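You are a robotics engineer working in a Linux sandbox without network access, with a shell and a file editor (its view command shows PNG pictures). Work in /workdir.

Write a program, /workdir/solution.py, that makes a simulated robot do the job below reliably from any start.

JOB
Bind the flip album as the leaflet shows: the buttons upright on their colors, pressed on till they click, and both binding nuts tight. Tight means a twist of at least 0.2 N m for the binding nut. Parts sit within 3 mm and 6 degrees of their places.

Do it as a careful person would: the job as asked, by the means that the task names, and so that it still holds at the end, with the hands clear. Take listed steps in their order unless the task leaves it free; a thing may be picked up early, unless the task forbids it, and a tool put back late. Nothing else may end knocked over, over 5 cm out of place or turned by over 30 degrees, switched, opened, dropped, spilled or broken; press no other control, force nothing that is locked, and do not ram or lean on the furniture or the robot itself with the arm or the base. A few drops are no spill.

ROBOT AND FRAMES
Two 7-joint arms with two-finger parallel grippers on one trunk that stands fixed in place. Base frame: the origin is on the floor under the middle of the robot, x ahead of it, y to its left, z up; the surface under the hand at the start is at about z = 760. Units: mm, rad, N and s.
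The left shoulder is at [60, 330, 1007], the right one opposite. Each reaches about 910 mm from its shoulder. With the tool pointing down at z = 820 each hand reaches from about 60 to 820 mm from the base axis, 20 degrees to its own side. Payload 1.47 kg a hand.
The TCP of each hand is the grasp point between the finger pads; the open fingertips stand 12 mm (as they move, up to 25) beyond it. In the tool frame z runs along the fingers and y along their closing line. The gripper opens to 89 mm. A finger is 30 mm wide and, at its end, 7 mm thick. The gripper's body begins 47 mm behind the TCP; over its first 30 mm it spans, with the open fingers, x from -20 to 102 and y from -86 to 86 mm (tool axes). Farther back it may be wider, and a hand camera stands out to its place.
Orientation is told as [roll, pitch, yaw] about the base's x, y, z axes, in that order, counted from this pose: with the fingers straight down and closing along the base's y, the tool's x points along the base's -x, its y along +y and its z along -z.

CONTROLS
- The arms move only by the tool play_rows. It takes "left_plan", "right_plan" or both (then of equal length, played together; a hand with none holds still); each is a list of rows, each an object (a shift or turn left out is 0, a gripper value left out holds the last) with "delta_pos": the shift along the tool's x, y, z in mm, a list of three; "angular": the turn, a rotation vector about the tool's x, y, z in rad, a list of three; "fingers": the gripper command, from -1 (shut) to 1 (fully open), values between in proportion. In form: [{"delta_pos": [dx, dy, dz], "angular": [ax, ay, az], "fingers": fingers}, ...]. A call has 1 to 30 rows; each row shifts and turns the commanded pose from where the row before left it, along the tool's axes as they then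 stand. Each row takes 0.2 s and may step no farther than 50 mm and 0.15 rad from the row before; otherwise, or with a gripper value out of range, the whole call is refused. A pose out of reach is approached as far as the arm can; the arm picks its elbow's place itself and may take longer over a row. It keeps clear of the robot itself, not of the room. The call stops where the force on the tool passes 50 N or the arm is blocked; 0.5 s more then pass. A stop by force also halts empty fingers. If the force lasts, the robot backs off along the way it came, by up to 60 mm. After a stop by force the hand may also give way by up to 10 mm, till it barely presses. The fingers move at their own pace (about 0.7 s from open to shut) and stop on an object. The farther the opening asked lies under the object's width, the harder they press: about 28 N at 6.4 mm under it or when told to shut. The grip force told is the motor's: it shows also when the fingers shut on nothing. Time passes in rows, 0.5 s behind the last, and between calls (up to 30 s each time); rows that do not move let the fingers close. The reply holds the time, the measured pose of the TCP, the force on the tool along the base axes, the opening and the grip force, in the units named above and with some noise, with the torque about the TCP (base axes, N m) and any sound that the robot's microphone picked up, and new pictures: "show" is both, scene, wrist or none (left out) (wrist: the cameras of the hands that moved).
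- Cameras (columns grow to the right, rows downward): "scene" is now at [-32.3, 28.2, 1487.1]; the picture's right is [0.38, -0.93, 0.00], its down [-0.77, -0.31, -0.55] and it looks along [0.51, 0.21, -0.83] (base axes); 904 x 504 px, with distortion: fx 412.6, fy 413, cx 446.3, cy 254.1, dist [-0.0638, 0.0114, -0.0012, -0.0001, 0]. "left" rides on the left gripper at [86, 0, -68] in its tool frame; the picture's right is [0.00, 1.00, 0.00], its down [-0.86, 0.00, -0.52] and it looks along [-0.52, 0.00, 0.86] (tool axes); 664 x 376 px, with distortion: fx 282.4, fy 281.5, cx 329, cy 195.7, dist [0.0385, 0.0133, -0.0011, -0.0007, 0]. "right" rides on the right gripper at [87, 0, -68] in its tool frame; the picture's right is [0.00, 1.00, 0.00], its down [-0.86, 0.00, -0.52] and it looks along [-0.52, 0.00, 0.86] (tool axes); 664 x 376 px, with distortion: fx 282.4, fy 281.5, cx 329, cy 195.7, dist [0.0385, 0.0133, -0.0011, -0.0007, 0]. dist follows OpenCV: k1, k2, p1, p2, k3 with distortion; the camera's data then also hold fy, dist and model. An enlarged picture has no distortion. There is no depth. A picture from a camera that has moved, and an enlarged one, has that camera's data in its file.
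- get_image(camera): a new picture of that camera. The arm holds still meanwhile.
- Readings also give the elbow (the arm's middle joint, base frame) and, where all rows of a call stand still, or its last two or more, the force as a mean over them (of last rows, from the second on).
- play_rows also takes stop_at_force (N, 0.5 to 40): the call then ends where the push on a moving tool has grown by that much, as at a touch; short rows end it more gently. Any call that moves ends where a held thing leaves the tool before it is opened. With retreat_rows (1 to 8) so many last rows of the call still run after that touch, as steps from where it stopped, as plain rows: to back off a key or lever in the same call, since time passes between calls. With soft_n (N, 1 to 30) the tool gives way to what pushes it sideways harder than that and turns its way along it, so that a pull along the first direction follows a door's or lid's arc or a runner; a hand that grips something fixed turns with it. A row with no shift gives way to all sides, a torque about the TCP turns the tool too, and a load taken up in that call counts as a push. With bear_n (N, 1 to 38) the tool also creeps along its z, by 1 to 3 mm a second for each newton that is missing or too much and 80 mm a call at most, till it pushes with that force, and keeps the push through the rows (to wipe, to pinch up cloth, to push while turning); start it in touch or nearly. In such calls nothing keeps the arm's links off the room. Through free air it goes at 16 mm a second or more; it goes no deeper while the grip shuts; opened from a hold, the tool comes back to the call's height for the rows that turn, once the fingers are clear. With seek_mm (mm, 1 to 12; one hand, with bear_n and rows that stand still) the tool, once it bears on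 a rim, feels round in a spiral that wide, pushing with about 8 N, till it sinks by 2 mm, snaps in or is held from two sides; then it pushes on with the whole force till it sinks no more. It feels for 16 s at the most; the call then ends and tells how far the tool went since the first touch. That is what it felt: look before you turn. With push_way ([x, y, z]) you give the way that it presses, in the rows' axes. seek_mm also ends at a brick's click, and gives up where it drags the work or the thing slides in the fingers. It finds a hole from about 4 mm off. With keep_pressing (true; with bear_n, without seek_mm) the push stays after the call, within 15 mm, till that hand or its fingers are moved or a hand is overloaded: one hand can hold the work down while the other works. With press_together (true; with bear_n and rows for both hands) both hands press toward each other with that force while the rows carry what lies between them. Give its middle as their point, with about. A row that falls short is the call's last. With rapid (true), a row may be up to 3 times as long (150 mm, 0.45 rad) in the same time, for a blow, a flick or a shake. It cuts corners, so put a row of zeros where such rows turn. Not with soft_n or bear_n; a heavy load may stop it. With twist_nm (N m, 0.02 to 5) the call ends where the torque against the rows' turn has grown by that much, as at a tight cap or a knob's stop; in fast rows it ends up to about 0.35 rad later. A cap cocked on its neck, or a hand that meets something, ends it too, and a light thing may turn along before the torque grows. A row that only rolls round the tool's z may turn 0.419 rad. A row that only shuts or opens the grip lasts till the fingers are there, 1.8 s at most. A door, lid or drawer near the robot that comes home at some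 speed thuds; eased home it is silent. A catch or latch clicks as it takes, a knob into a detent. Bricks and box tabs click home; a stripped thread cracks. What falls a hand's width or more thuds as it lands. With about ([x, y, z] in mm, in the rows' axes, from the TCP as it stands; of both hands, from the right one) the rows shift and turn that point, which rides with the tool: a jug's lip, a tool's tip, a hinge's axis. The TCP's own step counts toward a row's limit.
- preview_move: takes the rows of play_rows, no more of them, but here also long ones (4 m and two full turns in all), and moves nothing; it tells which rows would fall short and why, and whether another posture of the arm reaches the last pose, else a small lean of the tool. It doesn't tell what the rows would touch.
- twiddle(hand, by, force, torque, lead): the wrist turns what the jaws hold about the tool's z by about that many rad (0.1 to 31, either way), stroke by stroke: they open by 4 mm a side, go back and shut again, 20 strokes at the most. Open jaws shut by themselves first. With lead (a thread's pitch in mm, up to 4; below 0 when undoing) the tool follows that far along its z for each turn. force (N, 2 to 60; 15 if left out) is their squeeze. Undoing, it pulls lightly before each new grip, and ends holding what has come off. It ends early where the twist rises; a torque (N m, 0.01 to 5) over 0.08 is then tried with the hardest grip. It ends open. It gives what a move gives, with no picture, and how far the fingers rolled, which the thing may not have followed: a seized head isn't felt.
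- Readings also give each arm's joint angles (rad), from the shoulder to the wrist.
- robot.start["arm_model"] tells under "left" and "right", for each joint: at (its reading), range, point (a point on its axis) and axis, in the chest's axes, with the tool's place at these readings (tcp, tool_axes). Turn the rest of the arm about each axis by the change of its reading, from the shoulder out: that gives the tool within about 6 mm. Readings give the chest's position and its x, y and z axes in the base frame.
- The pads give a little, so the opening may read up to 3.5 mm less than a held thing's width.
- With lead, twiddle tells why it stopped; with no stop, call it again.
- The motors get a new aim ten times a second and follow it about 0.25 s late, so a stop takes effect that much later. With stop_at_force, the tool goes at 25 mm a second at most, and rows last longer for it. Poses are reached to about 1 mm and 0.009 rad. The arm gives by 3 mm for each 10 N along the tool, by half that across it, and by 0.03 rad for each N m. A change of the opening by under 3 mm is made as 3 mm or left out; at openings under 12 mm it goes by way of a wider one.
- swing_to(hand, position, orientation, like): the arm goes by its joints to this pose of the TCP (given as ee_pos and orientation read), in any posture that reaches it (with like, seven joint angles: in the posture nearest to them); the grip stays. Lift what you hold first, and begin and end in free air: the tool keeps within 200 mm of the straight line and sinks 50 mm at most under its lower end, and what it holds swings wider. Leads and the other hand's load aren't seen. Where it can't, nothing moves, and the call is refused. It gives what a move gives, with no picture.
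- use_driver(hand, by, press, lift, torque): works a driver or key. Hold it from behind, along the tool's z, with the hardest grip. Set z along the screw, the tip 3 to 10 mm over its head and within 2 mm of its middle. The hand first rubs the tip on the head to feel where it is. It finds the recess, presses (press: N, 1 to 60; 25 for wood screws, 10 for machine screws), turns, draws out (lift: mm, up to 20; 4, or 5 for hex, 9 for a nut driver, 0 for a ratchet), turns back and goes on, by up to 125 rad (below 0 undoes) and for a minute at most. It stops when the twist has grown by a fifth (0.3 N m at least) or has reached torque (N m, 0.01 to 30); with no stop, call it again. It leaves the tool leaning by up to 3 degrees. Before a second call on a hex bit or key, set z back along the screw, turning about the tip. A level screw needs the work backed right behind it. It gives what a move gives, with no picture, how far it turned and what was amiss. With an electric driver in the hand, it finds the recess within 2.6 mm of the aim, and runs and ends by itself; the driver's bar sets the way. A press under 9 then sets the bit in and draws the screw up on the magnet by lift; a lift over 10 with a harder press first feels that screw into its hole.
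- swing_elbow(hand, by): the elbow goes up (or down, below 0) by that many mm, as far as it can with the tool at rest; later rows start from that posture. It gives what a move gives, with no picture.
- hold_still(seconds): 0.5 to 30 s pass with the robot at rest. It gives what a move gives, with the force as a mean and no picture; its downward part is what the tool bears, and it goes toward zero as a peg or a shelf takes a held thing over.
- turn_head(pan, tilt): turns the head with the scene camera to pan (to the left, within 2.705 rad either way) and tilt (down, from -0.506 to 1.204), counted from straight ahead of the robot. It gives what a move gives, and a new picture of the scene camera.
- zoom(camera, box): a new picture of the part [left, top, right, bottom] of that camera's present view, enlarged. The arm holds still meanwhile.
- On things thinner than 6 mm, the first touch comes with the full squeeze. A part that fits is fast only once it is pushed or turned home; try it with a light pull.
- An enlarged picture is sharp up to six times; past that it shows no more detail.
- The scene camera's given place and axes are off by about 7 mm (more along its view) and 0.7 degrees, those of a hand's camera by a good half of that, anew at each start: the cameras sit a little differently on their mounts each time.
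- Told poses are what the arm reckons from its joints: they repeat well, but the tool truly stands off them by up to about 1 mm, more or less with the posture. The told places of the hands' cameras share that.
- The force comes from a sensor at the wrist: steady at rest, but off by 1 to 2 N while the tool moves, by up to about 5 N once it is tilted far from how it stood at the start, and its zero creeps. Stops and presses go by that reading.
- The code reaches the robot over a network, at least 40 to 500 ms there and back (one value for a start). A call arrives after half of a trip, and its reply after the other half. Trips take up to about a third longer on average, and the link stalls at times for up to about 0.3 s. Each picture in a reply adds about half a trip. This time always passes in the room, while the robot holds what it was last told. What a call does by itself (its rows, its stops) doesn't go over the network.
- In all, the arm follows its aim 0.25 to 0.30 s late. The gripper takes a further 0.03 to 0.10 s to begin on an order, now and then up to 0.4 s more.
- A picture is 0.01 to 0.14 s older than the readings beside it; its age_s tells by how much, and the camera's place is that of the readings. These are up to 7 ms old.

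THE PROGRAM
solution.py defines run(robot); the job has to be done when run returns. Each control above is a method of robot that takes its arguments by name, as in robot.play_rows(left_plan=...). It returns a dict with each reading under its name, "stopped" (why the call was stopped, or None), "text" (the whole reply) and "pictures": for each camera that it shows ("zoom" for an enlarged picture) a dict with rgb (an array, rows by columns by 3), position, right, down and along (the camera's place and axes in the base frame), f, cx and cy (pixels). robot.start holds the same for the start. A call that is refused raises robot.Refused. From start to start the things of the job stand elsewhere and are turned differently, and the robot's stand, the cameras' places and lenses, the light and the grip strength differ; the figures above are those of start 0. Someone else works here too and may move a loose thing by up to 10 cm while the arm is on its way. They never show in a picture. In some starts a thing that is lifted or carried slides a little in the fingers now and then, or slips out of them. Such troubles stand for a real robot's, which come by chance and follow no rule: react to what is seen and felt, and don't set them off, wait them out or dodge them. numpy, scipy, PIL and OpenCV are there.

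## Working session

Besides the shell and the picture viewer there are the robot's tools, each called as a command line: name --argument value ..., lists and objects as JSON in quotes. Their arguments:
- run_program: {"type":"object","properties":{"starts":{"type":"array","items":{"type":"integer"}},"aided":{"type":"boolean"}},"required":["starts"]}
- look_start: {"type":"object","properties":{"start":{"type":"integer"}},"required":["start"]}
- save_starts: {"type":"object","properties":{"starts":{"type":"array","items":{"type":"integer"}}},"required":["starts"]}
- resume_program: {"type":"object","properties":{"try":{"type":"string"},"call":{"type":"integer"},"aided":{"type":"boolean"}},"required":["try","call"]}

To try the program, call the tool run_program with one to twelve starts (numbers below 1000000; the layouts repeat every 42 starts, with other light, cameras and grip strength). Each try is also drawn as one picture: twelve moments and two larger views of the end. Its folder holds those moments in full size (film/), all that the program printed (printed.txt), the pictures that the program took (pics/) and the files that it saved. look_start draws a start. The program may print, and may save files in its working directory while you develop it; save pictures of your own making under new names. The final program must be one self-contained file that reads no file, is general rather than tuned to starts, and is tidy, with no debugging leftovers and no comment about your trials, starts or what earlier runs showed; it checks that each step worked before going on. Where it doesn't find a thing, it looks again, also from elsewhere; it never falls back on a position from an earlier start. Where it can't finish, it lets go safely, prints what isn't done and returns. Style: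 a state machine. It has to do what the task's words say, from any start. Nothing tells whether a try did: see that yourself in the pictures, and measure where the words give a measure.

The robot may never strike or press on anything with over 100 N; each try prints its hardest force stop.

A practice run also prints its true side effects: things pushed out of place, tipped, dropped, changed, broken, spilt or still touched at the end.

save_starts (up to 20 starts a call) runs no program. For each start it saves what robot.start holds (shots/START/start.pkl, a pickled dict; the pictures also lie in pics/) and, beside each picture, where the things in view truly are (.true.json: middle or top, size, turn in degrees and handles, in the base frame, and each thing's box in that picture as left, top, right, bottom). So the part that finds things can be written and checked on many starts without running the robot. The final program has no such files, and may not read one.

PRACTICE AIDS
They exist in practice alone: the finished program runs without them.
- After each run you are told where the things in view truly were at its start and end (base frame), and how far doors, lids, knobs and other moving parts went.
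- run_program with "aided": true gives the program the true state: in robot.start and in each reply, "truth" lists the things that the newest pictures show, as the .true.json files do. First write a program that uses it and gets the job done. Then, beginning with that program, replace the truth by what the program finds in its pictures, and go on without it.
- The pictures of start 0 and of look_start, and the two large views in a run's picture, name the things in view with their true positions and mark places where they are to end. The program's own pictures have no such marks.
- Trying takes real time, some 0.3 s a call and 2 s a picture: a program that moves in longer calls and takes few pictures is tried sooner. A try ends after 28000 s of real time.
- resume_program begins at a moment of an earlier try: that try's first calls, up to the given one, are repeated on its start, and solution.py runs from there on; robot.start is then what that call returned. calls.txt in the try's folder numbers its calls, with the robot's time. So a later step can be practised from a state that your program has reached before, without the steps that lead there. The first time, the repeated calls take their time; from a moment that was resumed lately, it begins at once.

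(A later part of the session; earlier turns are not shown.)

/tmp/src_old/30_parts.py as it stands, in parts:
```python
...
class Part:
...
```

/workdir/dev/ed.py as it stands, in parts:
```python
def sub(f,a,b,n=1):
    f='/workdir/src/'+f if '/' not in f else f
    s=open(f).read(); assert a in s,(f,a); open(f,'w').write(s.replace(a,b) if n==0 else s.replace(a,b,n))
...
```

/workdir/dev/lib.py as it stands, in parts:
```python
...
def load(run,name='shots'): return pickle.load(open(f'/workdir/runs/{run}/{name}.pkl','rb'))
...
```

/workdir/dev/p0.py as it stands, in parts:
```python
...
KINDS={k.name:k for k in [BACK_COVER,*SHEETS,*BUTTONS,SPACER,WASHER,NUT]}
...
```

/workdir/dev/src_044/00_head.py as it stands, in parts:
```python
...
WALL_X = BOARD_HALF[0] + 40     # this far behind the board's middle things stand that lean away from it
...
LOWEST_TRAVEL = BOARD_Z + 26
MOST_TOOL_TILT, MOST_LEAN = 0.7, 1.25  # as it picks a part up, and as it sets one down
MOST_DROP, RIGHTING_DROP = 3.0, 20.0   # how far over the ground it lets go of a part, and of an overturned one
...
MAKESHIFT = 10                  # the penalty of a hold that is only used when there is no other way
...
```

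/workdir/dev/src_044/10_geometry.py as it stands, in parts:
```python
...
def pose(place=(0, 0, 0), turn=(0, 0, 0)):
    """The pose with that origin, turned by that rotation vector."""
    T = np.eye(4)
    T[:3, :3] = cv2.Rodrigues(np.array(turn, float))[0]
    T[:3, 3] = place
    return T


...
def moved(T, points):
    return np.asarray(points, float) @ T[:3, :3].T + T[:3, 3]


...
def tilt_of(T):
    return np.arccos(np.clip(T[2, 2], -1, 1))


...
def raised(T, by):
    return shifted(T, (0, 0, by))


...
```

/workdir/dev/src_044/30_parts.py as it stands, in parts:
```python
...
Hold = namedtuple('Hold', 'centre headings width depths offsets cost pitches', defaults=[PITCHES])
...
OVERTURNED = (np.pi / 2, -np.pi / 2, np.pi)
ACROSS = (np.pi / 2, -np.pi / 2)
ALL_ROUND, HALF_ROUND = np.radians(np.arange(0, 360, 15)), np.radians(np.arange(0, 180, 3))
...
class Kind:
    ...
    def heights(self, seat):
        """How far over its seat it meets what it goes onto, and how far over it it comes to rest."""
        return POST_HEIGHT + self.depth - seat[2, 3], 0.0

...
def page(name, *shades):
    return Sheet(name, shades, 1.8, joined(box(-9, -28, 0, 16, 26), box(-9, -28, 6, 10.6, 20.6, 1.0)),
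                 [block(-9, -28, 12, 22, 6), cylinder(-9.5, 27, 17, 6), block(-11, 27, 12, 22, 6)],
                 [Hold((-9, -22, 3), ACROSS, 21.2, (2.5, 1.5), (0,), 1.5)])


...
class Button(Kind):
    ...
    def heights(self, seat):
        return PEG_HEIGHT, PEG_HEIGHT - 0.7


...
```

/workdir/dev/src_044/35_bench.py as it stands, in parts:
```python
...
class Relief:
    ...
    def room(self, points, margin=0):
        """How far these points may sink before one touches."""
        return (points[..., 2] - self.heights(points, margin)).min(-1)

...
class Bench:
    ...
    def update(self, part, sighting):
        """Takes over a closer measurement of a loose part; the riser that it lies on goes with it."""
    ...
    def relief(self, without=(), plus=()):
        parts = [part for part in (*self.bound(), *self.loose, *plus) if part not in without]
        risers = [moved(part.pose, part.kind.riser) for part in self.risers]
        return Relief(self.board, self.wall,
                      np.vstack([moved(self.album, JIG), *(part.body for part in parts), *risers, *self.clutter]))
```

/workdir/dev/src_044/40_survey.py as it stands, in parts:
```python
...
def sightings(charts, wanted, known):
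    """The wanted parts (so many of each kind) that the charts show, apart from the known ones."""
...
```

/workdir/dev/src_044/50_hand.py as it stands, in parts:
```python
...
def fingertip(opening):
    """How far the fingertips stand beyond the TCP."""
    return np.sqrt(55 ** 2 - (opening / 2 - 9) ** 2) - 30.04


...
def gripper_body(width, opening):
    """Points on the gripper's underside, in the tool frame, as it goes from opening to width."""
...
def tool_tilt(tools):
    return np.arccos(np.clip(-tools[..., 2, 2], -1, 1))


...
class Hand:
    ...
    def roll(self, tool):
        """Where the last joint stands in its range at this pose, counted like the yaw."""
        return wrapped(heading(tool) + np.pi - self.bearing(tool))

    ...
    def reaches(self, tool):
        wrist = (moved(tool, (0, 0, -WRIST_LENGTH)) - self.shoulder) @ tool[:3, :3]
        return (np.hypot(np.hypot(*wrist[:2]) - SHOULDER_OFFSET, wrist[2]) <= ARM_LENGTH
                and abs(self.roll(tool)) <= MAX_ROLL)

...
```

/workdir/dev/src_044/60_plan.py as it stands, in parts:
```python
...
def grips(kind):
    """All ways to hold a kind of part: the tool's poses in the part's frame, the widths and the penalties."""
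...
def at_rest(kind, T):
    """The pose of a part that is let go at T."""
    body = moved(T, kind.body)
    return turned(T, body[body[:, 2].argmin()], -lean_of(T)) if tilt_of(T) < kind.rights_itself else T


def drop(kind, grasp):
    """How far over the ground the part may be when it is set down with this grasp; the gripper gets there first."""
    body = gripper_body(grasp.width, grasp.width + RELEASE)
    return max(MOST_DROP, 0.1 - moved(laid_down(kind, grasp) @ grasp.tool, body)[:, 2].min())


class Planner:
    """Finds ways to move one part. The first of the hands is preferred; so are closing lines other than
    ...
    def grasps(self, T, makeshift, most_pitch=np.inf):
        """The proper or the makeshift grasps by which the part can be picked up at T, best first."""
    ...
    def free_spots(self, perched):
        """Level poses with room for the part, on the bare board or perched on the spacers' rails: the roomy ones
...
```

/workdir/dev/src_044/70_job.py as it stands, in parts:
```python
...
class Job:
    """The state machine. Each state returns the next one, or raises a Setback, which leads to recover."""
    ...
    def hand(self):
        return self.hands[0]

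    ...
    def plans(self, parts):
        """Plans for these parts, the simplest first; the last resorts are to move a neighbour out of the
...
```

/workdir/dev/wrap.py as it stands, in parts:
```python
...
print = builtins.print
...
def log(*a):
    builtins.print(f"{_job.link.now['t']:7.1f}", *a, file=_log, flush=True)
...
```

run_program --starts '[45,54,57,58,60,61,43,48]' --aided true

```text
start 45: the program ran to its end; ended at 735 s after 221 calls; force stops 0; side effects: none; picture: runs/044_start45/film.png
truly, at the start (base frame, mm): spacer strip middle [337.0, -90.0, 778.0], turned -90.0 degrees; green album page middle [373.0, 395.0, 779.0], turned -90.0 degrees; spacer strip middle [381.0, -90.0, 778.0], turned -90.0 degrees; cream album page middle [477.0, 550.0, 779.0], turned -90.0 degrees; spacer strip middle [425.0, -90.0, 778.0], turned -90.0 degrees; purple album page middle [373.0, 65.0, 779.0], turned -90.0 degrees; spacer strip middle [469.0, -90.0, 778.0], turned -90.0 degrees; orange album page middle [373.0, 550.0, 779.0], turned -90.0 degrees; spacer strip middle [513.0, -90.0, 778.0], turned -90.0 degrees; album front cover middle [477.0, 395.0, 778.0], turned -90.0 degrees; washer middle [345.0, 260.0, 776.0], turned -90.0 degrees; washer middle [345.0, 200.0, 776.0], turned -90.0 degrees; pumpkin button middle [467.0, 93.0, 771.0], turned -131.0 degrees; ghost button middle [543.0, 88.0, 770.0], turned 115.0 degrees; cat button middle [547.0, 250.0, 768.0], turned -12.0 degrees; bat button middle [505.0, 271.0, 771.0], turned 57.0 degrees
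truly, at the end (base frame, mm): spacer strip middle [337.0, -90.0, 778.0], turned -90.0 degrees; green album page middle [424.0, 230.0, 791.0], turned -90.0 degrees; spacer strip middle [444.0, 230.0, 800.0], turned -90.0 degrees; cream album page middle [424.0, 230.0, 799.0], turned -90.0 degrees; spacer strip middle [445.0, 230.0, 784.0], turned -90.0 degrees; purple album page middle [380.0, 191.0, 789.0], turned -90.0 degrees; spacer strip middle [444.0, 230.0, 792.0], turned -90.0 degrees; orange album page middle [373.0, 550.0, 779.0], turned -90.0 degrees; spacer strip middle [513.0, -90.0, 778.0], turned -90.0 degrees; album front cover middle [477.0, 395.0, 778.0], turned -90.0 degrees; washer middle [345.0, 260.0, 776.0], turned -90.0 degrees; washer middle [358.0, 198.0, 773.0], turned -72.0 degrees; pumpkin button middle [467.0, 93.0, 771.0], turned -131.0 degrees; ghost button middle [543.0, 88.0, 770.0], turned 115.0 degrees; cat button middle [547.0, 250.0, 768.0], turned -12.0 degrees; bat button middle [505.0, 271.0, 771.0], turned 57.0 degrees
Not done: purple page, spacer, orange page, spacer, front cover, pumpkin button, ghost button, cat button, bat button, washer, washer, nut, nut

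start 54: the program ran to its end; ended at 901 s after 262 calls; force stops 0; side effects: none; picture: runs/044_start54/film.png
truly, at the start (base frame, mm): spacer strip middle [487.0, -140.0, 778.0], turned -90.0 degrees; green album page middle [523.0, 345.0, 779.0], turned -90.0 degrees; spacer strip middle [531.0, -140.0, 778.0], turned -90.0 degrees; cream album page middle [627.0, 500.0, 779.0], turned -90.0 degrees; spacer strip middle [575.0, -140.0, 778.0], turned -90.0 degrees; purple album page middle [523.0, 15.0, 779.0], turned -90.0 degrees; spacer strip middle [619.0, -140.0, 778.0], turned -90.0 degrees; orange album page middle [523.0, 500.0, 779.0], turned -90.0 degrees; spacer strip middle [663.0, -140.0, 778.0], turned -90.0 degrees; album front cover middle [627.0, 345.0, 778.0], turned -90.0 degrees; washer middle [495.0, 210.0, 776.0], turned -90.0 degrees; washer middle [495.0, 150.0, 776.0], turned -90.0 degrees; pumpkin button middle [456.0, 15.0, 770.0], turned 104.0 degrees; ghost button middle [524.0, 113.0, 771.0], turned 122.0 degrees; cat button middle [592.0, -37.0, 771.0], turned 17.0 degrees; bat button middle [694.0, -55.0, 769.0], turned 151.0 degrees
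truly, at the end (base frame, mm): spacer strip middle [487.0, -140.0, 778.0], turned -90.0 degrees; green album page middle [574.0, 179.0, 791.0], turned -90.0 degrees; spacer strip middle [595.0, 180.0, 800.0], turned -90.0 degrees; cream album page middle [575.0, 180.0, 799.0], turned -90.0 degrees; spacer strip middle [595.0, 180.0, 784.0], turned -90.0 degrees; purple album page middle [530.0, 207.0, 788.0], turned -90.0 degrees; spacer strip middle [594.0, 180.0, 792.0], turned 90.0 degrees; orange album page middle [523.0, 500.0, 779.0], turned -90.0 degrees; spacer strip middle [663.0, -140.0, 778.0], turned -90.0 degrees; album front cover middle [627.0, 345.0, 778.0], turned -90.0 degrees; washer middle [495.0, 210.0, 776.0], turned -90.0 degrees; washer middle [495.0, 150.0, 776.0], turned -90.0 degrees; pumpkin button middle [456.0, 15.0, 770.0], turned 104.0 degrees; ghost button middle [524.0, 113.0, 771.0], turned 122.0 degrees; cat button middle [592.0, -37.0, 771.0], turned 17.0 degrees; bat button middle [694.0, -55.0, 769.0], turned 151.0 degrees
Not done: purple page, spacer, orange page, spacer, front cover, pumpkin button, ghost button, cat button, bat button, washer, washer, nut, nut

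start 57: the program ran to its end; ended at 2322 s after 863 calls; force stops 0; side effects: none; picture: runs/044_start57/film.png
truly, at the start (base frame, mm): spacer strip middle [487.0, -140.0, 778.0], turned -90.0 degrees; green album page middle [523.0, 345.0, 779.0], turned -90.0 degrees; spacer strip middle [531.0, -140.0, 778.0], turned -90.0 degrees; cream album page middle [627.0, 500.0, 779.0], turned -90.0 degrees; spacer strip middle [575.0, -140.0, 778.0], turned -90.0 degrees; purple album page middle [523.0, 15.0, 779.0], turned -90.0 degrees; spacer strip middle [619.0, -140.0, 778.0], turned -90.0 degrees; orange album page middle [523.0, 500.0, 779.0], turned -90.0 degrees; spacer strip middle [663.0, -140.0, 778.0], turned -90.0 degrees; album front cover middle [627.0, 345.0, 778.0], turned -90.0 degrees; washer middle [495.0, 210.0, 776.0], turned -90.0 degrees; washer middle [495.0, 150.0, 776.0], turned -90.0 degrees; pumpkin button middle [701.0, 65.0, 768.0], turned -175.0 degrees; ghost button middle [648.0, 120.0, 771.0], turned -164.0 degrees; cat button middle [616.0, 32.0, 771.0], turned -159.0 degrees; bat button middle [461.0, 110.0, 771.0], turned -101.0 degrees
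truly, at the end (base frame, mm): spacer strip middle [595.0, 179.0, 808.0], turned -91.0 degrees; green album page middle [575.0, 180.0, 791.0], turned -90.0 degrees; spacer strip middle [595.0, 179.0, 800.0], turned -91.0 degrees; cream album page middle [575.0, 179.0, 799.0], turned -91.0 degrees; spacer strip middle [595.0, 180.0, 784.0], turned 90.0 degrees; purple album page middle [575.0, 180.0, 807.0], turned -91.0 degrees; spacer strip middle [596.0, 180.0, 792.0], turned 90.0 degrees; orange album page middle [575.0, 179.0, 815.0], turned -91.0 degrees; spacer strip middle [595.0, 180.0, 816.0], turned 89.0 degrees; album front cover middle [575.0, 179.0, 822.0], turned -90.0 degrees; washer middle [595.0, 219.0, 823.0], turned 64.0 degrees; washer middle [595.0, 139.0, 823.0], turned 16.0 degrees; pumpkin button middle [562.0, 221.0, 827.0], turned -90.0 degrees; ghost button middle [562.0, 193.0, 827.0], turned -90.0 degrees; cat button middle [562.0, 165.0, 827.0], turned -90.0 degrees; bat button middle [562.0, 137.0, 827.0], turned -91.0 degrees
The album is bound.

start 58: the program ran to its end; ended at 930 s after 308 calls; force stops 0; side effects: none; picture: runs/044_start58/film.png
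truly, at the start (base frame, mm): spacer strip middle [437.0, -240.0, 778.0], turned -90.0 degrees; green album page middle [473.0, 245.0, 779.0], turned -90.0 degrees; spacer strip middle [481.0, -240.0, 778.0], turned -90.0 degrees; cream album page middle [577.0, 400.0, 779.0], turned -90.0 degrees; spacer strip middle [525.0, -240.0, 778.0], turned -90.0 degrees; purple album page middle [473.0, -85.0, 779.0], turned -90.0 degrees; spacer strip middle [569.0, -240.0, 778.0], turned -90.0 degrees; orange album page middle [473.0, 400.0, 779.0], turned -90.0 degrees; spacer strip middle [613.0, -240.0, 778.0], turned -90.0 degrees; album front cover middle [577.0, 245.0, 778.0], turned -90.0 degrees; washer middle [445.0, 110.0, 776.0], turned -90.0 degrees; washer middle [445.0, 50.0, 776.0], turned -90.0 degrees; pumpkin button middle [403.0, -129.0, 769.0], turned 63.0 degrees; ghost button middle [553.0, -87.0, 771.0], turned 131.0 degrees; cat button middle [647.0, -62.0, 769.0], turned 38.0 degrees; bat button middle [403.0, -57.0, 769.0], turned 10.0 degrees
truly, at the end (base frame, mm): spacer strip middle [437.0, -240.0, 778.0], turned -90.0 degrees; green album page middle [524.0, 80.0, 791.0], turned -90.0 degrees; spacer strip middle [544.0, 80.0, 800.0], turned -90.0 degrees; cream album page middle [524.0, 80.0, 799.0], turned -90.0 degrees; spacer strip middle [544.0, 81.0, 784.0], turned -90.0 degrees; purple album page middle [524.0, 81.0, 807.0], turned -90.0 degrees; spacer strip middle [544.0, 80.0, 792.0], turned -90.0 degrees; orange album page middle [464.0, 166.0, 788.0], turned -83.0 degrees; spacer strip middle [544.0, 80.0, 808.0], turned -90.0 degrees; album front cover middle [577.0, 245.0, 778.0], turned -90.0 degrees; washer middle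 [445.0, 110.0, 776.0], turned -90.0 degrees; washer middle [445.0, 50.0, 776.0], turned -90.0 degrees; pumpkin button middle [403.0, -128.0, 769.0], turned 63.0 degrees; ghost button middle [553.0, -87.0, 771.0], turned 131.0 degrees; cat button middle [647.0, -62.0, 769.0], turned 38.0 degrees; bat button middle [403.0, -57.0, 769.0], turned 10.0 degrees
Not done: orange page, spacer, front cover, pumpkin button, ghost button, cat button, bat button, washer, washer, nut, nut

start 60: the program ran to its end; ended at 1034 s after 329 calls; force stops 0; side effects: none; picture: runs/044_start60/film.png
truly, at the start (base frame, mm): spacer strip middle [437.0, -190.0, 778.0], turned -90.0 degrees; green album page middle [473.0, 295.0, 779.0], turned -90.0 degrees; spacer strip middle [481.0, -190.0, 778.0], turned -90.0 degrees; cream album page middle [577.0, 450.0, 779.0], turned -90.0 degrees; spacer strip middle [525.0, -190.0, 778.0], turned -90.0 degrees; purple album page middle [473.0, -35.0, 779.0], turned -90.0 degrees; spacer strip middle [569.0, -190.0, 778.0], turned -90.0 degrees; orange album page middle [473.0, 450.0, 779.0], turned -90.0 degrees; spacer strip middle [613.0, -190.0, 778.0], turned -90.0 degrees; album front cover middle [577.0, 295.0, 778.0], turned -90.0 degrees; washer middle [445.0, 160.0, 776.0], turned -90.0 degrees; washer middle [445.0, 100.0, 776.0], turned -90.0 degrees; pumpkin button middle [586.0, 138.0, 771.0], turned -104.0 degrees; ghost button middle [653.0, -111.0, 765.0], turned 61.0 degrees; cat button middle [630.0, -65.0, 771.0], turned -51.0 degrees; bat button middle [647.0, 256.0, 769.0], turned 45.0 degrees
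truly, at the end (base frame, mm): spacer strip middle [437.0, -190.0, 778.0], turned -90.0 degrees; green album page middle [525.0, 130.0, 791.0], turned -90.0 degrees; spacer strip middle [546.0, 131.0, 800.0], turned -90.0 degrees; cream album page middle [525.0, 131.0, 799.0], turned -90.0 degrees; spacer strip middle [546.0, 130.0, 784.0], turned -90.0 degrees; purple album page middle [526.0, 131.0, 807.0], turned -90.0 degrees; spacer strip middle [546.0, 131.0, 792.0], turned -90.0 degrees; orange album page middle [468.0, 196.0, 788.0], turned -85.0 degrees; spacer strip middle [546.0, 131.0, 808.0], turned -90.0 degrees; album front cover middle [577.0, 295.0, 778.0], turned -90.0 degrees; washer middle [444.0, 160.0, 776.0], turned -90.0 degrees; washer middle [445.0, 100.0, 776.0], turned -90.0 degrees; pumpkin button middle [586.0, 138.0, 771.0], turned -104.0 degrees; ghost button middle [653.0, -111.0, 765.0], turned 61.0 degrees; cat button middle [630.0, -65.0, 771.0], turned -51.0 degrees; bat button middle [647.0, 256.0, 769.0], turned 45.0 degrees
Not done: orange page, spacer, front cover, pumpkin button, ghost button, cat button, bat button, washer, washer, nut, nut

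start 61: the program ran to its end; ended at 1678 s after 446 calls; force stops 0; side effects: none; picture: runs/044_start61/film.png
truly, at the start (base frame, mm): spacer strip middle [437.0, -140.0, 778.0], turned -90.0 degrees; green album page middle [473.0, 345.0, 779.0], turned -90.0 degrees; spacer strip middle [481.0, -140.0, 778.0], turned -90.0 degrees; cream album page middle [577.0, 500.0, 779.0], turned -90.0 degrees; spacer strip middle [525.0, -140.0, 778.0], turned -90.0 degrees; purple album page middle [473.0, 15.0, 779.0], turned -90.0 degrees; spacer strip middle [569.0, -140.0, 778.0], turned -90.0 degrees; orange album page middle [473.0, 500.0, 779.0], turned -90.0 degrees; spacer strip middle [613.0, -140.0, 778.0], turned -90.0 degrees; album front cover middle [577.0, 345.0, 778.0], turned -90.0 degrees; washer middle [445.0, 210.0, 776.0], turned -90.0 degrees; washer middle [445.0, 150.0, 776.0], turned -90.0 degrees; pumpkin button middle [541.0, 81.0, 771.0], turned -142.0 degrees; ghost button middle [594.0, 186.0, 771.0], turned -127.0 degrees; cat button middle [658.0, -14.0, 765.0], turned -39.0 degrees; bat button middle [645.0, 45.0, 769.0], turned 14.0 degrees
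truly, at the end (base frame, mm): spacer strip middle [544.0, 180.0, 815.0], turned -90.0 degrees; green album page middle [524.0, 180.0, 791.0], turned -90.0 degrees; spacer strip middle [544.0, 179.0, 799.0], turned -90.0 degrees; cream album page middle [524.0, 180.0, 799.0], turned -90.0 degrees; spacer strip middle [545.0, 180.0, 784.0], turned 90.0 degrees; purple album page middle [524.0, 179.0, 806.0], turned -90.0 degrees; spacer strip middle [545.0, 179.0, 792.0], turned -89.0 degrees; orange album page middle [524.0, 179.0, 814.0], turned -90.0 degrees; spacer strip middle [544.0, 179.0, 807.0], turned -90.0 degrees; album front cover middle [461.0, 224.0, 777.0], turned -93.0 degrees; washer middle [445.0, 210.0, 776.0], turned -92.0 degrees; washer middle [445.0, 150.0, 776.0], turned -90.0 degrees; pumpkin button middle [541.0, 81.0, 771.0], turned -142.0 degrees; ghost button middle [594.0, 186.0, 771.0], turned -127.0 degrees; cat button middle [658.0, -14.0, 765.0], turned -39.0 degrees; bat button middle [645.0, 44.0, 769.0], turned 16.0 degrees
Not done: front cover, pumpkin button, ghost button, cat button, bat button, washer, washer, nut, nut

start 43: the program ran to its end; ended at 1334 s after 445 calls; force stops 0; side effects: none; picture: runs/044_start43/film.png
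truly, at the start (base frame, mm): spacer strip middle [387.0, -140.0, 778.0], turned -90.0 degrees; green album page middle [423.0, 345.0, 779.0], turned -90.0 degrees; spacer strip middle [431.0, -140.0, 778.0], turned -90.0 degrees; cream album page middle [527.0, 500.0, 779.0], turned -90.0 degrees; spacer strip middle [475.0, -140.0, 778.0], turned -90.0 degrees; purple album page middle [423.0, 15.0, 779.0], turned -90.0 degrees; spacer strip middle [519.0, -140.0, 778.0], turned -90.0 degrees; orange album page middle [423.0, 500.0, 779.0], turned -90.0 degrees; spacer strip middle [563.0, -140.0, 778.0], turned -90.0 degrees; album front cover middle [527.0, 345.0, 778.0], turned -90.0 degrees; washer middle [395.0, 210.0, 776.0], turned -90.0 degrees; washer middle [395.0, 150.0, 776.0], turned -90.0 degrees; pumpkin button middle [508.0, 73.0, 771.0], turned 131.0 degrees; ghost button middle [582.0, -20.0, 771.0], turned 95.0 degrees; cat button middle [601.0, 102.0, 768.0], turned 57.0 degrees; bat button middle [593.0, 43.0, 770.0], turned -15.0 degrees
truly, at the end (base frame, mm): spacer strip middle [483.0, 93.0, 803.0], turned -80.0 degrees; green album page middle [474.0, 180.0, 791.0], turned -90.0 degrees; spacer strip middle [494.0, 180.0, 799.0], turned -90.0 degrees; cream album page middle [474.0, 180.0, 799.0], turned -90.0 degrees; spacer strip middle [494.0, 181.0, 784.0], turned -90.0 degrees; purple album page middle [474.0, 180.0, 806.0], turned -90.0 degrees; spacer strip middle [494.0, 180.0, 792.0], turned -90.0 degrees; orange album page middle [475.0, 180.0, 814.0], turned -90.0 degrees; spacer strip middle [494.0, 180.0, 807.0], turned 90.0 degrees; album front cover middle [527.0, 345.0, 778.0], turned -90.0 degrees; washer middle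 [395.0, 210.0, 776.0], turned -90.0 degrees; washer middle [395.0, 150.0, 776.0], turned -90.0 degrees; pumpkin button middle [508.0, 73.0, 771.0], turned 131.0 degrees; ghost button middle [582.0, -20.0, 771.0], turned 95.0 degrees; cat button middle [601.0, 101.0, 768.0], turned 57.0 degrees; bat button middle [593.0, 44.0, 770.0], turned -16.0 degrees
Not done: spacer, front cover, pumpkin button, ghost button, cat button, bat button, washer, washer, nut, nut

start 48: the program ran to its end; ended at 1679 s after 685 calls; force stops 0; side effects: none; picture: runs/044_start48/film.png
truly, at the start (base frame, mm): spacer strip middle [437.0, -140.0, 778.0], turned -90.0 degrees; green album page middle [473.0, 345.0, 779.0], turned -90.0 degrees; spacer strip middle [481.0, -140.0, 778.0], turned -90.0 degrees; cream album page middle [577.0, 500.0, 779.0], turned -90.0 degrees; spacer strip middle [525.0, -140.0, 778.0], turned -90.0 degrees; purple album page middle [473.0, 15.0, 779.0], turned -90.0 degrees; spacer strip middle [569.0, -140.0, 778.0], turned -90.0 degrees; orange album page middle [473.0, 500.0, 779.0], turned -90.0 degrees; spacer strip middle [613.0, -140.0, 778.0], turned -90.0 degrees; album front cover middle [577.0, 345.0, 778.0], turned -90.0 degrees; washer middle [445.0, 210.0, 776.0], turned -90.0 degrees; washer middle [445.0, 150.0, 776.0], turned -90.0 degrees; pumpkin button middle [570.0, -3.0, 771.0], turned -147.0 degrees; ghost button middle [523.0, -229.0, 769.0], turned 67.0 degrees; cat button middle [419.0, -52.0, 771.0], turned -81.0 degrees; bat button middle [531.0, 100.0, 771.0], turned 104.0 degrees
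truly, at the end (base frame, mm): spacer strip middle [545.0, 180.0, 816.0], turned -91.0 degrees; green album page middle [525.0, 179.0, 791.0], turned -91.0 degrees; spacer strip middle [545.0, 179.0, 800.0], turned -91.0 degrees; cream album page middle [525.0, 180.0, 799.0], turned -91.0 degrees; spacer strip middle [545.0, 180.0, 784.0], turned -91.0 degrees; purple album page middle [525.0, 180.0, 807.0], turned -91.0 degrees; spacer strip middle [545.0, 179.0, 792.0], turned -91.0 degrees; orange album page middle [525.0, 180.0, 815.0], turned -91.0 degrees; spacer strip middle [545.0, 180.0, 808.0], turned -91.0 degrees; album front cover middle [525.0, 180.0, 822.0], turned -91.0 degrees; washer middle [545.0, 219.0, 823.0], turned 10.0 degrees; washer middle [545.0, 140.0, 823.0], turned -155.0 degrees; pumpkin button middle [513.0, 222.0, 827.0], turned -90.0 degrees; ghost button middle [512.0, 194.0, 827.0], turned -90.0 degrees; cat button middle [512.0, 166.0, 827.0], turned -90.0 degrees; bat button middle [512.0, 138.0, 827.0], turned -90.0 degrees
The album is bound.
```

```bash
cd /workdir; cat > dev/tail.sh <<'EOF'
#!/bin/bash
# tail.sh RUN_startN lines : the log from the last DROP on
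f=/workdir/runs/$1/log.txt
n=$(grep -n 'DROP' $f | tail -1 | cut -d: -f1)
tail -n +${n:-1} $f | grep -v ' c[0-9]* \|CHOOSE\|RECOVER\|sightings.* 0 of\|mark#\|album shift\|CARRY\|PICK\|LOOK\|INSERT\|SLIDE\|LET_GO\|ALIGN' | sed 's/ G \[.*goal/ goal/; s/ shift \[[^]]*\]//' | cut -c1-175 | sed -n "$2"
EOF
chmod +x dev/tail.sh; for s in 45 54 58 60 61 43; do echo == $s; dev/tail.sh 044_start$s 1,13p; done
```

```text
== 45
  250.8 DROP purple page 6 of 10
  253.3 !! SETBACK the purple page slipped out of the fingers
  253.3 SEARCH step 5 (after call 148)
  259.1    fallen#33 purple page 0.75 [382.11 191.22 785.69] yaw -0.5 lean [ -1.  -40.2] | err [ 0.75  0.25 -1.71] true yaw -90.0 tilt 43
  288.2    measure#34 purple page 0.82 tilt 42 [381.77 191.26 786.73] yaw -0.2 lean [ -0.6 -41.7] | err [ 0.37  0.29 -0.7 ] true yaw -90.0 tilt 43
  291.2    measure#35 purple page 0.82 tilt 42 [381.97 191.21 787.12] yaw -0.1 lean [ -0.5 -41.7] | err [ 0.57  0.23 -0.31] true yaw -90.0 tilt 43
  291.2 !! SETBACK there is no way to pick up the purple page
  291.2 SEARCH step 5 (after call 155)
  297.3    fallen#38 purple page 0.74 [382.05 190.54 787.22] yaw 0.8 lean [ -0.4 -39.5] | err [ 0.71 -0.45 -0.16] true yaw -90.0 tilt 43
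  320.0    measure#39 purple page 0.79 tilt 42 [381.67 191.21 786.98] yaw -0.3 lean [ -0.1 -41.5] | err [ 0.28  0.21 -0.45] true yaw -90.0 tilt 43
  320.0 !! SETBACK there is no way to pick up the purple page
  320.0 SEARCH step 5 (after call 159)
  331.0    fallen#42 purple page 0.72 [381.55 185.35 781.03] yaw -1.3 lean [  4.5 -37.4] | err [ 0.28 -5.8  -6.31] true yaw -90.0 tilt 43
== 54
  421.0 DROP purple page 9 of 10
  423.9 !! SETBACK the purple page slipped out of the fingers
  423.9 SEARCH step 5 (after call 189)
  429.7    fallen#52 purple page 0.74 [532.37 207.46 786.97] yaw -0.2 lean [ -0.4 -39.4] | err [1.04 0.47 0.59] true yaw -90.0 tilt 41
  458.4    measure#53 purple page 0.92 tilt 41 [532.13 207.8  786.74] yaw -0.0 lean [  0.  -40.7] | err [0.76 0.8  0.33] true yaw -90.0 tilt 41
  461.2    measure#54 purple page 0.91 tilt 41 [532.31 207.83 786.56] yaw 0.0 lean [  0.1 -40.7] | err [0.94 0.83 0.15] true yaw -90.0 tilt 41
  461.2 !! SETBACK there is no way to pick up the purple page
  461.2 SEARCH step 5 (after call 196)
  467.4    fallen#57 purple page 0.81 [532.39 207.75 787.45] yaw 0.3 lean [ -0.4 -39.9] | err [1.04 0.76 1.07] true yaw -90.0 tilt 41
  490.7    measure#58 purple page 0.93 tilt 41 [532.53 207.87 786.77] yaw -0.0 lean [  0.  -40.8] | err [1.15 0.87 0.36] true yaw -90.0 tilt 41
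  490.7 !! SETBACK there is no way to pick up the purple page
  490.7 SEARCH step 5 (after call 200)
  501.7    fallen#61 purple page 0.75 [531.96 207.7  786.91] yaw -0.3 lean [ -0.2 -39.6] | err [0.62 0.71 0.53] true yaw -90.0 tilt 41
== 58
  440.3 DROP orange page 11 of 15
  443.7 !! SETBACK the orange page slipped out of the fingers
  443.7 SEARCH step 7 (after call 235)
  449.4    fallen#52 orange page 0.67 [465.97 168.04 788.46] yaw 7.2 lean [  5.3 -41.9] | err [0.57 1.86 2.01] true yaw -83.0 tilt 42
  475.6    measure#53 orange page 0.91 tilt 42 [465.72 167.19 786.66] yaw 7.0 lean [  4.9 -41.3] | err [0.34 1.02 0.23] true yaw -83.0 tilt 42
  478.6    measure#54 orange page 0.91 tilt 42 [465.84 167.16 786.63] yaw 7.0 lean [  5.1 -41.4] | err [0.45 0.99 0.2 ] true yaw -83.0 tilt 42
  478.6 !! SETBACK there is no way to pick up the orange page
  478.6 SEARCH step 7 (after call 242)
  484.8    fallen#57 orange page 0.79 [465.81 166.21 787.17] yaw 7.3 lean [  4.1 -40.5] | err [0.45 0.08 0.76] true yaw -83.0 tilt 42
  505.3    measure#58 orange page 0.88 tilt 42 [465.49 167.09 786.59] yaw 7.0 lean [  5.  -41.3] | err [0.1  0.92 0.16] true yaw -83.0 tilt 42
  505.3 !! SETBACK there is no way to pick up the orange page
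  505.3 SEARCH step 7 (after call 246)
  517.0    fallen#61 orange page 0.69 [465.76 167.36 785.91] yaw 7.0 lean [  4.5 -40.5] | err [ 0.39  1.2  -0.5 ] true yaw -83.0 tilt 42
== 60
  549.6 DROP orange page 11 of 14
  553.1 !! SETBACK the orange page slipped out of the fingers
  553.1 SEARCH step 7 (after call 256)
  558.9    fallen#61 orange page 0.62 [470.05 197.17 788.11] yaw 4.7 lean [  3.4 -42.8] | err [0.62 1.06 1.64] true yaw -85.0 tilt 42
  587.6    measure#62 orange page 0.79 tilt 41 [469.33 196.07 785.84] yaw 4.4 lean [  2.7 -41. ] | err [-0.04 -0.02 -0.58] true yaw -85.0 tilt 42
  590.8    measure#63 orange page 0.78 tilt 41 [469.56 195.78 785.74] yaw 4.5 lean [  2.7 -41.1] | err [ 0.18 -0.31 -0.68] true yaw -85.0 tilt 42
  590.8 !! SETBACK there is no way to pick up the orange page
  590.8 SEARCH step 7 (after call 263)
  597.0    fallen#66 orange page 0.76 [469.26 195.38 786.15] yaw 4.5 lean [  2.  -39.9] | err [-0.09 -0.68 -0.24] true yaw -85.0 tilt 42
  619.6    measure#67 orange page 0.79 tilt 41 [469.32 196.13 785.84] yaw 4.4 lean [  2.7 -41. ] | err [-0.06  0.04 -0.57] true yaw -85.0 tilt 42
  619.6 !! SETBACK there is no way to pick up the orange page
  619.6 SEARCH step 7 (after call 267)
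  631.1    fallen#70 orange page 0.68 [469.68 196.35 783.77] yaw 4.1 lean [  1.9 -39.1] | err [ 0.35  0.28 -2.6 ] true yaw -85.0 tilt 42
== 61
  859.3 DROP front cover 8 of 10
  862.2 !! SETBACK the front cover slipped out of the fingers
  862.2 SEARCH step 9 (after call 350)
  891.5    fallen#100 front cover 0.64 [461.84 223.17 780.64] yaw 2.6 lean [  -1.4 -155.9] | err [ 0.48 -0.82  2.82] true yaw -93.0 tilt 156
  925.3    measure#101 front cover 0.74 tilt 156 [462.07 224.62 778.3 ] yaw -3.3 lean [  -8.9 -155.6] | err [0.7  0.64 0.48] true yaw -93.0 tilt 156
  929.0    measure#102 front cover 0.73 tilt 156 [461.85 224.36 777.97] yaw -2.0 lean [  -7.1 -155.9] | err [0.49 0.38 0.14] true yaw -93.0 tilt 156
  929.0 !! SETBACK there is no way to pick up the front cover
  929.0 SEARCH step 9 (after call 358)
  960.9    fallen#109 front cover 0.63 [462.07 223.89 779.82] yaw 3.9 lean [  -0.1 -158. ] | err [ 0.73 -0.11  1.99] true yaw -93.0 tilt 156
  994.8    measure#110 front cover 0.73 tilt 156 [461.78 224.74 777.95] yaw -2.6 lean [  -8.  -155.8] | err [0.42 0.76 0.13] true yaw -93.0 tilt 156
  994.8 !! SETBACK there is no way to pick up the front cover
  994.8 SEARCH step 9 (after call 364)
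 1025.0    fallen#118 front cover 0.66 [461.94 223.96 779.77] yaw 4.3 lean [   0.6 -157.3] | err [ 0.59 -0.04  1.94] true yaw -93.0 tilt 156
== 43
  657.3 DROP spacer 12 of 18
  661.1 !! SETBACK the spacer slipped out of the fingers
  662.5 SEARCH step 8 (after call 303)
  705.0    fallen#68 spacer 0.68 [566.43 194.15 810.13] yaw -1.6 lean [-34.8 -29.5] | err [73.82 12.51  1.04] true yaw 90.0 tilt 0
  742.6    measure#69 spacer 0.41 tilt 43 [570.94 198.07 807.1 ] yaw 0.5 lean [-31.6 -29.6] | err [78.35 16.57 -2.08] true yaw 90.0 tilt 0
  750.7    measure#70 spacer 0.46 tilt 45 [576.39 194.97 818.17] yaw 6.1 lean [-34.2 -29.5] | err [83.78 13.36  9.05] true yaw 90.0 tilt 0
  755.6    measure#71 spacer 0.21 tilt 5 [562.42 179.17 810.58] yaw 1.7 lean [-4.6  0.1] | err [68.41 -1.07  0.59] true yaw 90.0 tilt 0
  808.7 !! SETBACK the spacer is nowhere to be seen
  808.7 SEARCH step 8 (after call 335)
  938.3 !! SETBACK the spacer is nowhere to be seen
  938.3 SEARCH step 8 (after call 361)
 1066.3 !! SETBACK the spacer is nowhere to be seen
 1066.3 SEARCH step 8 (after call 387)
```

```bash
cd /workdir/dev; python - <<'EOF'
import pickle
s=pickle.load(open('/workdir/shots/0/start.pkl','rb'))
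m=s['arm_model']['left']
for k,v in m.items():
    if isinstance(v,list) and isinstance(v[0],dict):
        for j in v: print(j)
    else: print(k,v)
EOF
cat exp_tilt.py | head -40; ls ../runs/044_start{45,54,58,60,61}/*.pkl; cat p4.py | head -30; grep -l noway *.py
```

```text
at [0.63914, -0.3934, -0.25918, 2.04046, -0.09844, 1.48318, -2.73476]
range [[-3.05433, 3.05433], [-2.02458, 2.05949], [-3.05433, 3.05433], [-0.05236, 3.15905], [-3.05433, 3.05433], [-1.65806, 3.10669], [-3.05433, 3.05433]]
point [[60.0, 330.0, 0.0], [60.0, 330.0, 0.0], [-30.1, 397.0, 270.6], [15.5, 379.8, 290.1], [338.0, 248.9, 336.9], [338.0, 248.9, 336.9], [407.7, 218.8, 239.8]]
axis [[0.0, 0.0, -1.0], [0.5965, 0.8026, 0.0], [0.3076, -0.2286, -0.9236], [0.3865, 0.917, -0.0982], [-0.9145, 0.3949, 0.0877], [0.3964, 0.9181, -0.0004], [0.0003, 0.0003, 1.0]]
slides [False, False, False, False, False, False, False]
tcp [407.7, 218.7, 90.0]
tool_axes [[-1.0, 0.0008, 0.0003], [0.0008, 1.0, -0.0003], [-0.0003, -0.0003, -1.0]]

# ---- experiment: tilted poses
def _survey(self):
    hand = self.hand
    for h in self.hands:
        h.go(h.rest_pose(), 40.0); h.straighten()
    def q(): return np.round(hand.reading('joint angles'), 1)
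    for x, y in ((400, 250), (400, 50), (520, 250), (520, 50), (480, -130), (650, 200), (650, 0)):
        for roll in (-2.2, -1.7, -1.2, -0.6, 0, 0.6, 1.2, 1.7, 2.2):
            place = np.array([x, y, 865.])
            up = tool_at(place, roll - np.pi + hand.bearing(tool_at(place, 0)))
            down = up @ pose(turn=(0, -0.5, 0)); T = up @ pose(turn=(0, 1.1, 0))
            if not hand.reaches(T): print(x, y, roll, 'no reach'); continue
            out = f'{x} {y} {roll} r {hand.roll(T):.1f} d {np.linalg.norm(moved(T, (0, 0, -WRIST_LENGTH)) - hand.shoulder):.0f}'
            try:
                if hand.reading('joint angles')[1] < LOW_ELBOW: self.link.call('swing_elbow', hand=hand.name, by=200)
                hand.go(raised(up, 50), 40.0)
                hand.go(T, 40.0); out += f' {q()}'
                hand.go(raised(up, 50), 40.0); out += f' back {q()[4:]}'
            except Setback as e: out += f' !! {q()}'
            log('TILT', out)
            if abs(q()[4]) > 1.2 or abs(q()[0]) > 1.8 or '!!' in out:
                with suppress(Setback): hand.go(raised(hand.aim, 150), 40.0)
                with suppress(Setback):
                    self.link.call('swing_to', hand=hand.name, position=[330, 540, 1060], orientation=[0, 0, 3.14], like=[*POSTURE, 0])
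                hand.aim = hand.pose
Job.survey = _survey
../runs/044_start45/noway291.pkl
../runs/044_start45/noway320.pkl
../runs/044_start45/noway357.pkl
../runs/044_start45/noway385.pkl
../runs/044_start45/noway422.pkl
../runs/044_start45/noway448.pkl
../runs/044_start45/noway487.pkl
../runs/044_start45/noway517.pkl
../runs/044_start45/noway557.pkl
../runs/044_start45/noway586.pkl
../runs/044_start45/noway626.pkl
../runs/044_start45/noway656.pkl
../runs/044_start45/noway696.pkl
../runs/044_start45/noway726.pkl
../runs/044_start45/views.pkl
../runs/044_start54/noway461.pkl
../runs/044_start54/noway490.pkl
../runs/044_start54/noway529.pkl
../runs/044_start54/noway558.pkl
../runs/044_start54/noway597.pkl
../runs/044_start54/noway626.pkl
../runs/044_start54/noway665.pkl
../runs/044_start54/noway694.pkl
../runs/044_start54/noway733.pkl
../runs/044_start54/noway759.pkl
../runs/044_start54/noway797.pkl
../runs/044_start54/noway826.pkl
../runs/044_start54/noway864.pkl
../runs/044_start54/noway892.pkl
../runs/044_start54/views.pkl
../runs/044_start58/noway478.pkl
../runs/044_start58/noway505.pkl
../runs/044_start58/noway545.pkl
../runs/044_start58/noway576.pkl
../runs/044_start58/noway615.pkl
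../runs/044_start58/noway644.pkl
../runs/044_start58/noway685.pkl
../runs/044_start58/noway714.pkl
../runs/044_start58/noway754.pkl
../runs/044_start58/noway784.pkl
../runs/044_start58/noway823.pkl
../runs/044_start58/noway851.pkl
../runs/044_start58/noway890.pkl
../runs/044_start58/noway920.pkl
../runs/044_start58/views.pkl
../runs/044_start60/noway1025.pkl
../runs/044_start60/noway590.pkl
../runs/044_start60/noway619.pkl
../runs/044_start60/noway659.pkl
../runs/044_start60/noway688.pkl
../runs/044_start60/noway728.pkl
../runs/044_start60/noway757.pkl
../runs/044_start60/noway796.pkl
../runs/044_start60/noway827.pkl
../runs/044_start60/noway864.pkl
../runs/044_start60/noway891.pkl
../runs/044_start60/noway931.pkl
../runs/044_start60/noway959.pkl
../runs/044_start60/noway998.pkl
../runs/044_start60/views.pkl
../runs/044_start61/noway1058.pkl
../runs/044_start61/noway1121.pkl
../runs/044_start61/noway1184.pkl
../runs/044_start61/noway1249.pkl
../runs/044_start61/noway1313.pkl
../runs/044_start61/noway1378.pkl
../runs/044_start61/noway1541.pkl
../runs/044_start61/noway1604.pkl
../runs/044_start61/noway1669.pkl
../runs/044_start61/noway929.pkl
../runs/044_start61/noway994.pkl
../runs/044_start61/views.pkl
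from p0 import *
rng=np.random.default_rng(int(sys.argv[1]))
for it in range(int(sys.argv[2])):
    job=setup(0); b=job.bench
    dx,dy=rng.choice([-50,0,50,100,150]),rng.choice([-200,-100,-50,0,50])
    b.move(level(dx,dy,0))
    nut=rng.random()<0.6
    advance(job,16+rng.integers(2) if nut else 10+rng.integers(4)); k=b.seat().kind
    b.loose=[p for p in b.loose if len(p.kind.riser)]
    mode=rng.choice(['table','board']); side=rng.choice([0,0,0,2,2,3]) ; yaw=rng.uniform(-np.pi,np.pi)
    along=rng.uniform(-100,100) if side==3 else rng.uniform(-400,360)
    tilt=rng.choice(k.topples)
    A=pose(turn=(0,tilt,0))@level(0,0,k.depth/2); A=raised(A,-moved(A,k.body)[:,2].min())
    if mode=='table': T=level(0,0,0,side*np.pi/2)@level(BOARD_HALF[side%2]+14+rng.uniform(0,10),along,-6,yaw)@A
    else: T=level(rng.uniform(-110,110),rng.uniform(-400,360),0,yaw)@A
    part=Part(k,b.board@T)
    if b.relief().room(part.body,3 if mode=='board' else 0)<-0.5: continue
    out=f'{k.name[:4]} {dx} {dy} {mode} {T[:2,3].round()} t{np.degrees(tilt):.0f}:'
    for n in range(7):
        b.loose.append(part); part.seen_by=list(job.hands)
        t0=time.time(); plan=next(filter(None,job.plans([part])),None); dt=time.time()-t0
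        b.loose.remove(part)
        if plan is None: out+=f' NONE({dt:.0f}s)'; break
        if plan.part is not part: out+=' OTHER'; break
        if plan.way=='bind': out+=' binds'; break
        g=plan.grasp; h=moved(plan.goal,k.body)[:,2].min()-BOARD_Z
        out+=f' {g.hand.name[0]}[w{g.width:.0f} a{tool_tilt(part.pose@g.tool):.2f} b{tool_tilt(plan.goal@g.tool):.2f} r{g.hand.roll(plan.goal@g.tool):.1f} d{h:.0f} {(np.linalg.inv(b.board)@plan.goal)[:2,3].round()} t{np.degrees(tilt_of(plan.goal)):.0f} {dt:.0f}s]'
        part=Part(k,raised(plan.goal,-h))
    print(out,flush=True)
wrap.py
```

```bash
cd /workdir/dev; cat > nw.py <<'EOF'
from p0 import *
def world(f):
    d=pickle.load(open(f,'rb')); job=Job(R); job.link.now.update(d['now'])
    job.bench=b=Bench(d['board']); b.album=d['album']; b.done=d['done']; b.wall=WALL_X
    b.loose=[Part(KINDS[n],T) for n,T in d['loose']]
    for n,T in d['risers']:
        b.risers.append(next((p for p in b.loose if p.kind.name==n and np.allclose(p.pose,T)),Part(KINDS[n],T)))
    n,T=d['part'][0]; return job,Part(KINDS[n],T)
def chain(job,part):
    b=job.bench; k=part.kind; out=f'{k.name} {(np.linalg.inv(b.board)@part.pose)[:3,3].round()} t{np.degrees(tilt_of(part.pose)):.0f}'
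    for n in range(5):
        b.loose.append(part); part.seen_by=list(job.hands)
        t0=time.time(); plan=next(filter(None,job.plans([part])),None); dt=time.time()-t0
        b.loose.remove(part)
        if plan is None: out+=f' NONE({dt:.0f}s)'; break
        if plan.part is not part:
            out+=f'\n     OTHER {plan.part.kind.name}'; plan.part.pose=at_rest(plan.part.kind,plan.goal); continue
        g=plan.grasp; h=b.relief().room(moved(plan.goal,k.body)); tool=part.pose@g.tool
        out+=f'\n     {plan.way} {g.hand.name[0]}[w{g.width:.0f} gap {g.gap} tip{moved(g.tool,(0,0,fingertip(g.width))).round(1)} roll {g.hand.roll(tool):.1f} tooltilt {np.degrees(tool_tilt(tool)):.0f}>{np.degrees(tool_tilt(plan.goal@g.tool)):.0f} part {np.degrees(tilt_of(plan.goal)):.0f} h {h:.1f} {(np.linalg.inv(b.board)@plan.goal)[:3,3].round()} {dt:.0f}s]'
        if plan.way=='bind': break
        part=Part(k,at_rest(k,raised(plan.goal,-h)) if plan.way=='relay' else plan.goal)
    return out
if __name__=='__main__':
    for f in sys.argv[2:][int(sys.argv[1])::2]:
        print(f,chain(*world(f'/workdir/runs/{f}.pkl')),flush=True)
EOF
cd ..; PYTHONPATH=dev python - <<'EOF'
from ed import *
sub('00_head.py','MOST_TOOL_TILT, MOST_LEAN = 0.7, 1.25','MOST_TOOL_TILT, MOST_LEAN = 0.8, 1.25')
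sub('30_parts.py','''                 [Hold((-9, -22, 3), ACROSS, 21.2, (2.5, 1.5), (0,), 1.5)])''','''                 [Hold((-9, -22, 3), ACROSS, 21.2, (2.5, 1.5), (0,), 1.5),
                  Hold((-9, -28, 3), ALONG, 41.2, (2.5, 1.5), (0,), MAKESHIFT)])''')
sub('30_parts.py','''ACROSS = (np.pi / 2, -np.pi / 2)''','''ACROSS, ALONG = (np.pi / 2, -np.pi / 2), (0.0, np.pi)''')
EOF
cd dev; export OMP_NUM_THREADS=1; F="044_start45/noway291 044_start54/noway461 044_start58/noway478 044_start60/noway590"; (python nw.py 0 $F > /tmp/a0 & python nw.py 1 $F > /tmp/a1; wait); cat /tmp/a0 /tmp/a1
```

```text
044_start45/noway291 purple page [-43. -39.  21.] t42
     bind l[w21 gap 6 tip[ -9.  -22.    0.5] roll -0.7 tooltilt 42>0 part 0 h -31.5 [-0.  1. 38.] 0s]
044_start58/noway478 orange page [-59.  88.  19.] t42 NONE(2s)
044_start54/noway461 purple page [-44.  27.  24.] t41
     bind l[w21 gap 6 tip[ -9.  -22.    0.5] roll -1.1 tooltilt 41>0 part 0 h -31.5 [ 0. -1. 38.] 0s]
044_start60/noway590 orange page [-55.  66.  19.] t41
     bind l[w41 gap 12 tip[ -9.4 -28.    0.5] roll 0.6 tooltilt 31>10 part 0 h -23.7 [-0.  2. 46.] 0s]
```

```bash
cd /workdir/dev; cat > t7.py <<'EOF'
from nw import *
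job,part=world('/workdir/runs/044_start58/noway478.pkl'); b=job.bench
pl=Planner(b,job.hands,[],part); tools,widths,costs=grips(part.kind)
for tool,w,c in zip(tools,widths,costs):
    P=part.pose@tool
    if w<50 and tool_tilt(P)<=MOST_TOOL_TILT and c%10<2.2:
        pts=moved(P,gripper_body(w,w+6)); h=pts[:,2]-pl.relief.heights(pts,1); i=h.argmin()
        print(w,c.round(1),np.degrees(tool_tilt(P)).round(),[(hd.reaches(P),hd.roll(P).round(1)) for hd in job.hands],h[i].round(1),moved(np.linalg.inv(b.board),pts[i]).round())
for ms in (False,True):
    gs=list(pl.grasps(part.pose,ms)); print(len(gs),[drop(part.kind,g) for g in gs[:5]],len(pl.free_spots(False)))
EOF
python t7.py | tail -32
```

```text
21.2 2.0 44.0 [(np.True_, np.float64(2.7)), (np.True_, np.float64(0.8))] -3.7 [-74.  49.  -4.]
21.2 2.0 45.0 [(np.True_, np.float64(2.1)), (np.True_, np.float64(0.4))] -3.7 [-77.  77.  -4.]
41.2 10.0 42.0 [(np.True_, np.float64(-2.3)), (np.True_, np.float64(2.2))] -9.7 [-71.  30.   3.]
41.2 10.3 42.0 [(np.True_, np.float64(-2.3)), (np.True_, np.float64(2.2))] -8.9 [-72.  34.   4.]
41.2 10.1 37.0 [(np.True_, np.float64(-2.3)), (np.True_, np.float64(2.2))] -8.8 [-72.  34.   4.]
41.2 10.4 37.0 [(np.True_, np.float64(-2.3)), (np.True_, np.float64(2.2))] -8.1 [-73.  36.   5.]
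41.2 10.3 31.0 [(np.True_, np.float64(-2.3)), (np.True_, np.float64(2.2))] -7.7 [-74.  36.   5.]
41.2 10.6 31.0 [(np.True_, np.float64(-2.3)), (np.True_, np.float64(2.2))] -6.9 [-74.  36.   6.]
41.2 10.4 25.0 [(np.True_, np.float64(-2.4)), (np.True_, np.float64(2.3))] -6.2 [-75.  36.   6.]
41.2 10.8 25.0 [(np.True_, np.float64(-2.4)), (np.True_, np.float64(2.3))] -5.3 [-75.  36.   7.]
41.2 10.7 16.0 [(np.True_, np.float64(-2.5)), (np.True_, np.float64(2.3))] -4.2 [-76.  36.   8.]
41.2 11.0 16.0 [(np.True_, np.float64(-2.5)), (np.True_, np.float64(2.3))] -3.2 [-76.  36.   9.]
41.2 10.9 7.0 [(np.True_, np.float64(-2.5)), (np.True_, np.float64(2.4))] -2.0 [-77.  36.  11.]
41.2 11.2 7.0 [(np.True_, np.float64(-2.5)), (np.True_, np.float64(2.4))] -1.0 [-77.  36.  12.]
41.2 11.1 1.0 [(np.True_, np.float64(-2.6)), (np.True_, np.float64(2.4))] -3.7 [-77.  31.  13.]
41.2 11.4 1.0 [(np.True_, np.float64(-2.6)), (np.True_, np.float64(2.4))] -2.7 [-77.  31.  14.]
41.2 10.0 42.0 [(np.True_, np.float64(0.9)), (np.True_, np.float64(-1.0))] -9.7 [-71.  30.   3.]
41.2 10.3 42.0 [(np.True_, np.float64(0.9)), (np.True_, np.float64(-1.0))] -8.9 [-72.  34.   4.]
41.2 10.1 37.0 [(np.True_, np.float64(0.8)), (np.True_, np.float64(-1.0))] -8.8 [-72.  34.   4.]
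41.2 10.4 37.0 [(np.True_, np.float64(0.8)), (np.True_, np.float64(-1.0))] -8.1 [-73.  36.   5.]
41.2 10.3 31.0 [(np.True_, np.float64(0.8)), (np.True_, np.float64(-0.9))] -7.7 [-74.  36.   5.]
41.2 10.6 31.0 [(np.True_, np.float64(0.8)), (np.True_, np.float64(-0.9))] -6.9 [-74.  36.   6.]
41.2 10.4 25.0 [(np.True_, np.float64(0.7)), (np.True_, np.float64(-0.9))] -6.2 [-75.  36.   6.]
41.2 10.8 25.0 [(np.True_, np.float64(0.7)), (np.True_, np.float64(-0.9))] -5.3 [-75.  36.   7.]
41.2 10.7 16.0 [(np.True_, np.float64(0.7)), (np.True_, np.float64(-0.8))] -4.2 [-76.  36.   8.]
41.2 11.0 16.0 [(np.True_, np.float64(0.7)), (np.True_, np.float64(-0.8))] -3.2 [-76.  36.   9.]
41.2 10.9 7.0 [(np.True_, np.float64(0.6)), (np.True_, np.float64(-0.8))] -2.0 [-77.  36.  11.]
41.2 11.2 7.0 [(np.True_, np.float64(0.6)), (np.True_, np.float64(-0.8))] -1.0 [-77.  36.  12.]
41.2 11.1 1.0 [(np.True_, np.float64(0.6)), (np.True_, np.float64(-0.7))] -3.7 [-77.  31.  13.]
41.2 11.4 1.0 [(np.True_, np.float64(0.6)), (np.True_, np.float64(-0.7))] -2.7 [-77.  31.  14.]
0 [] 2
0 [] 2
```

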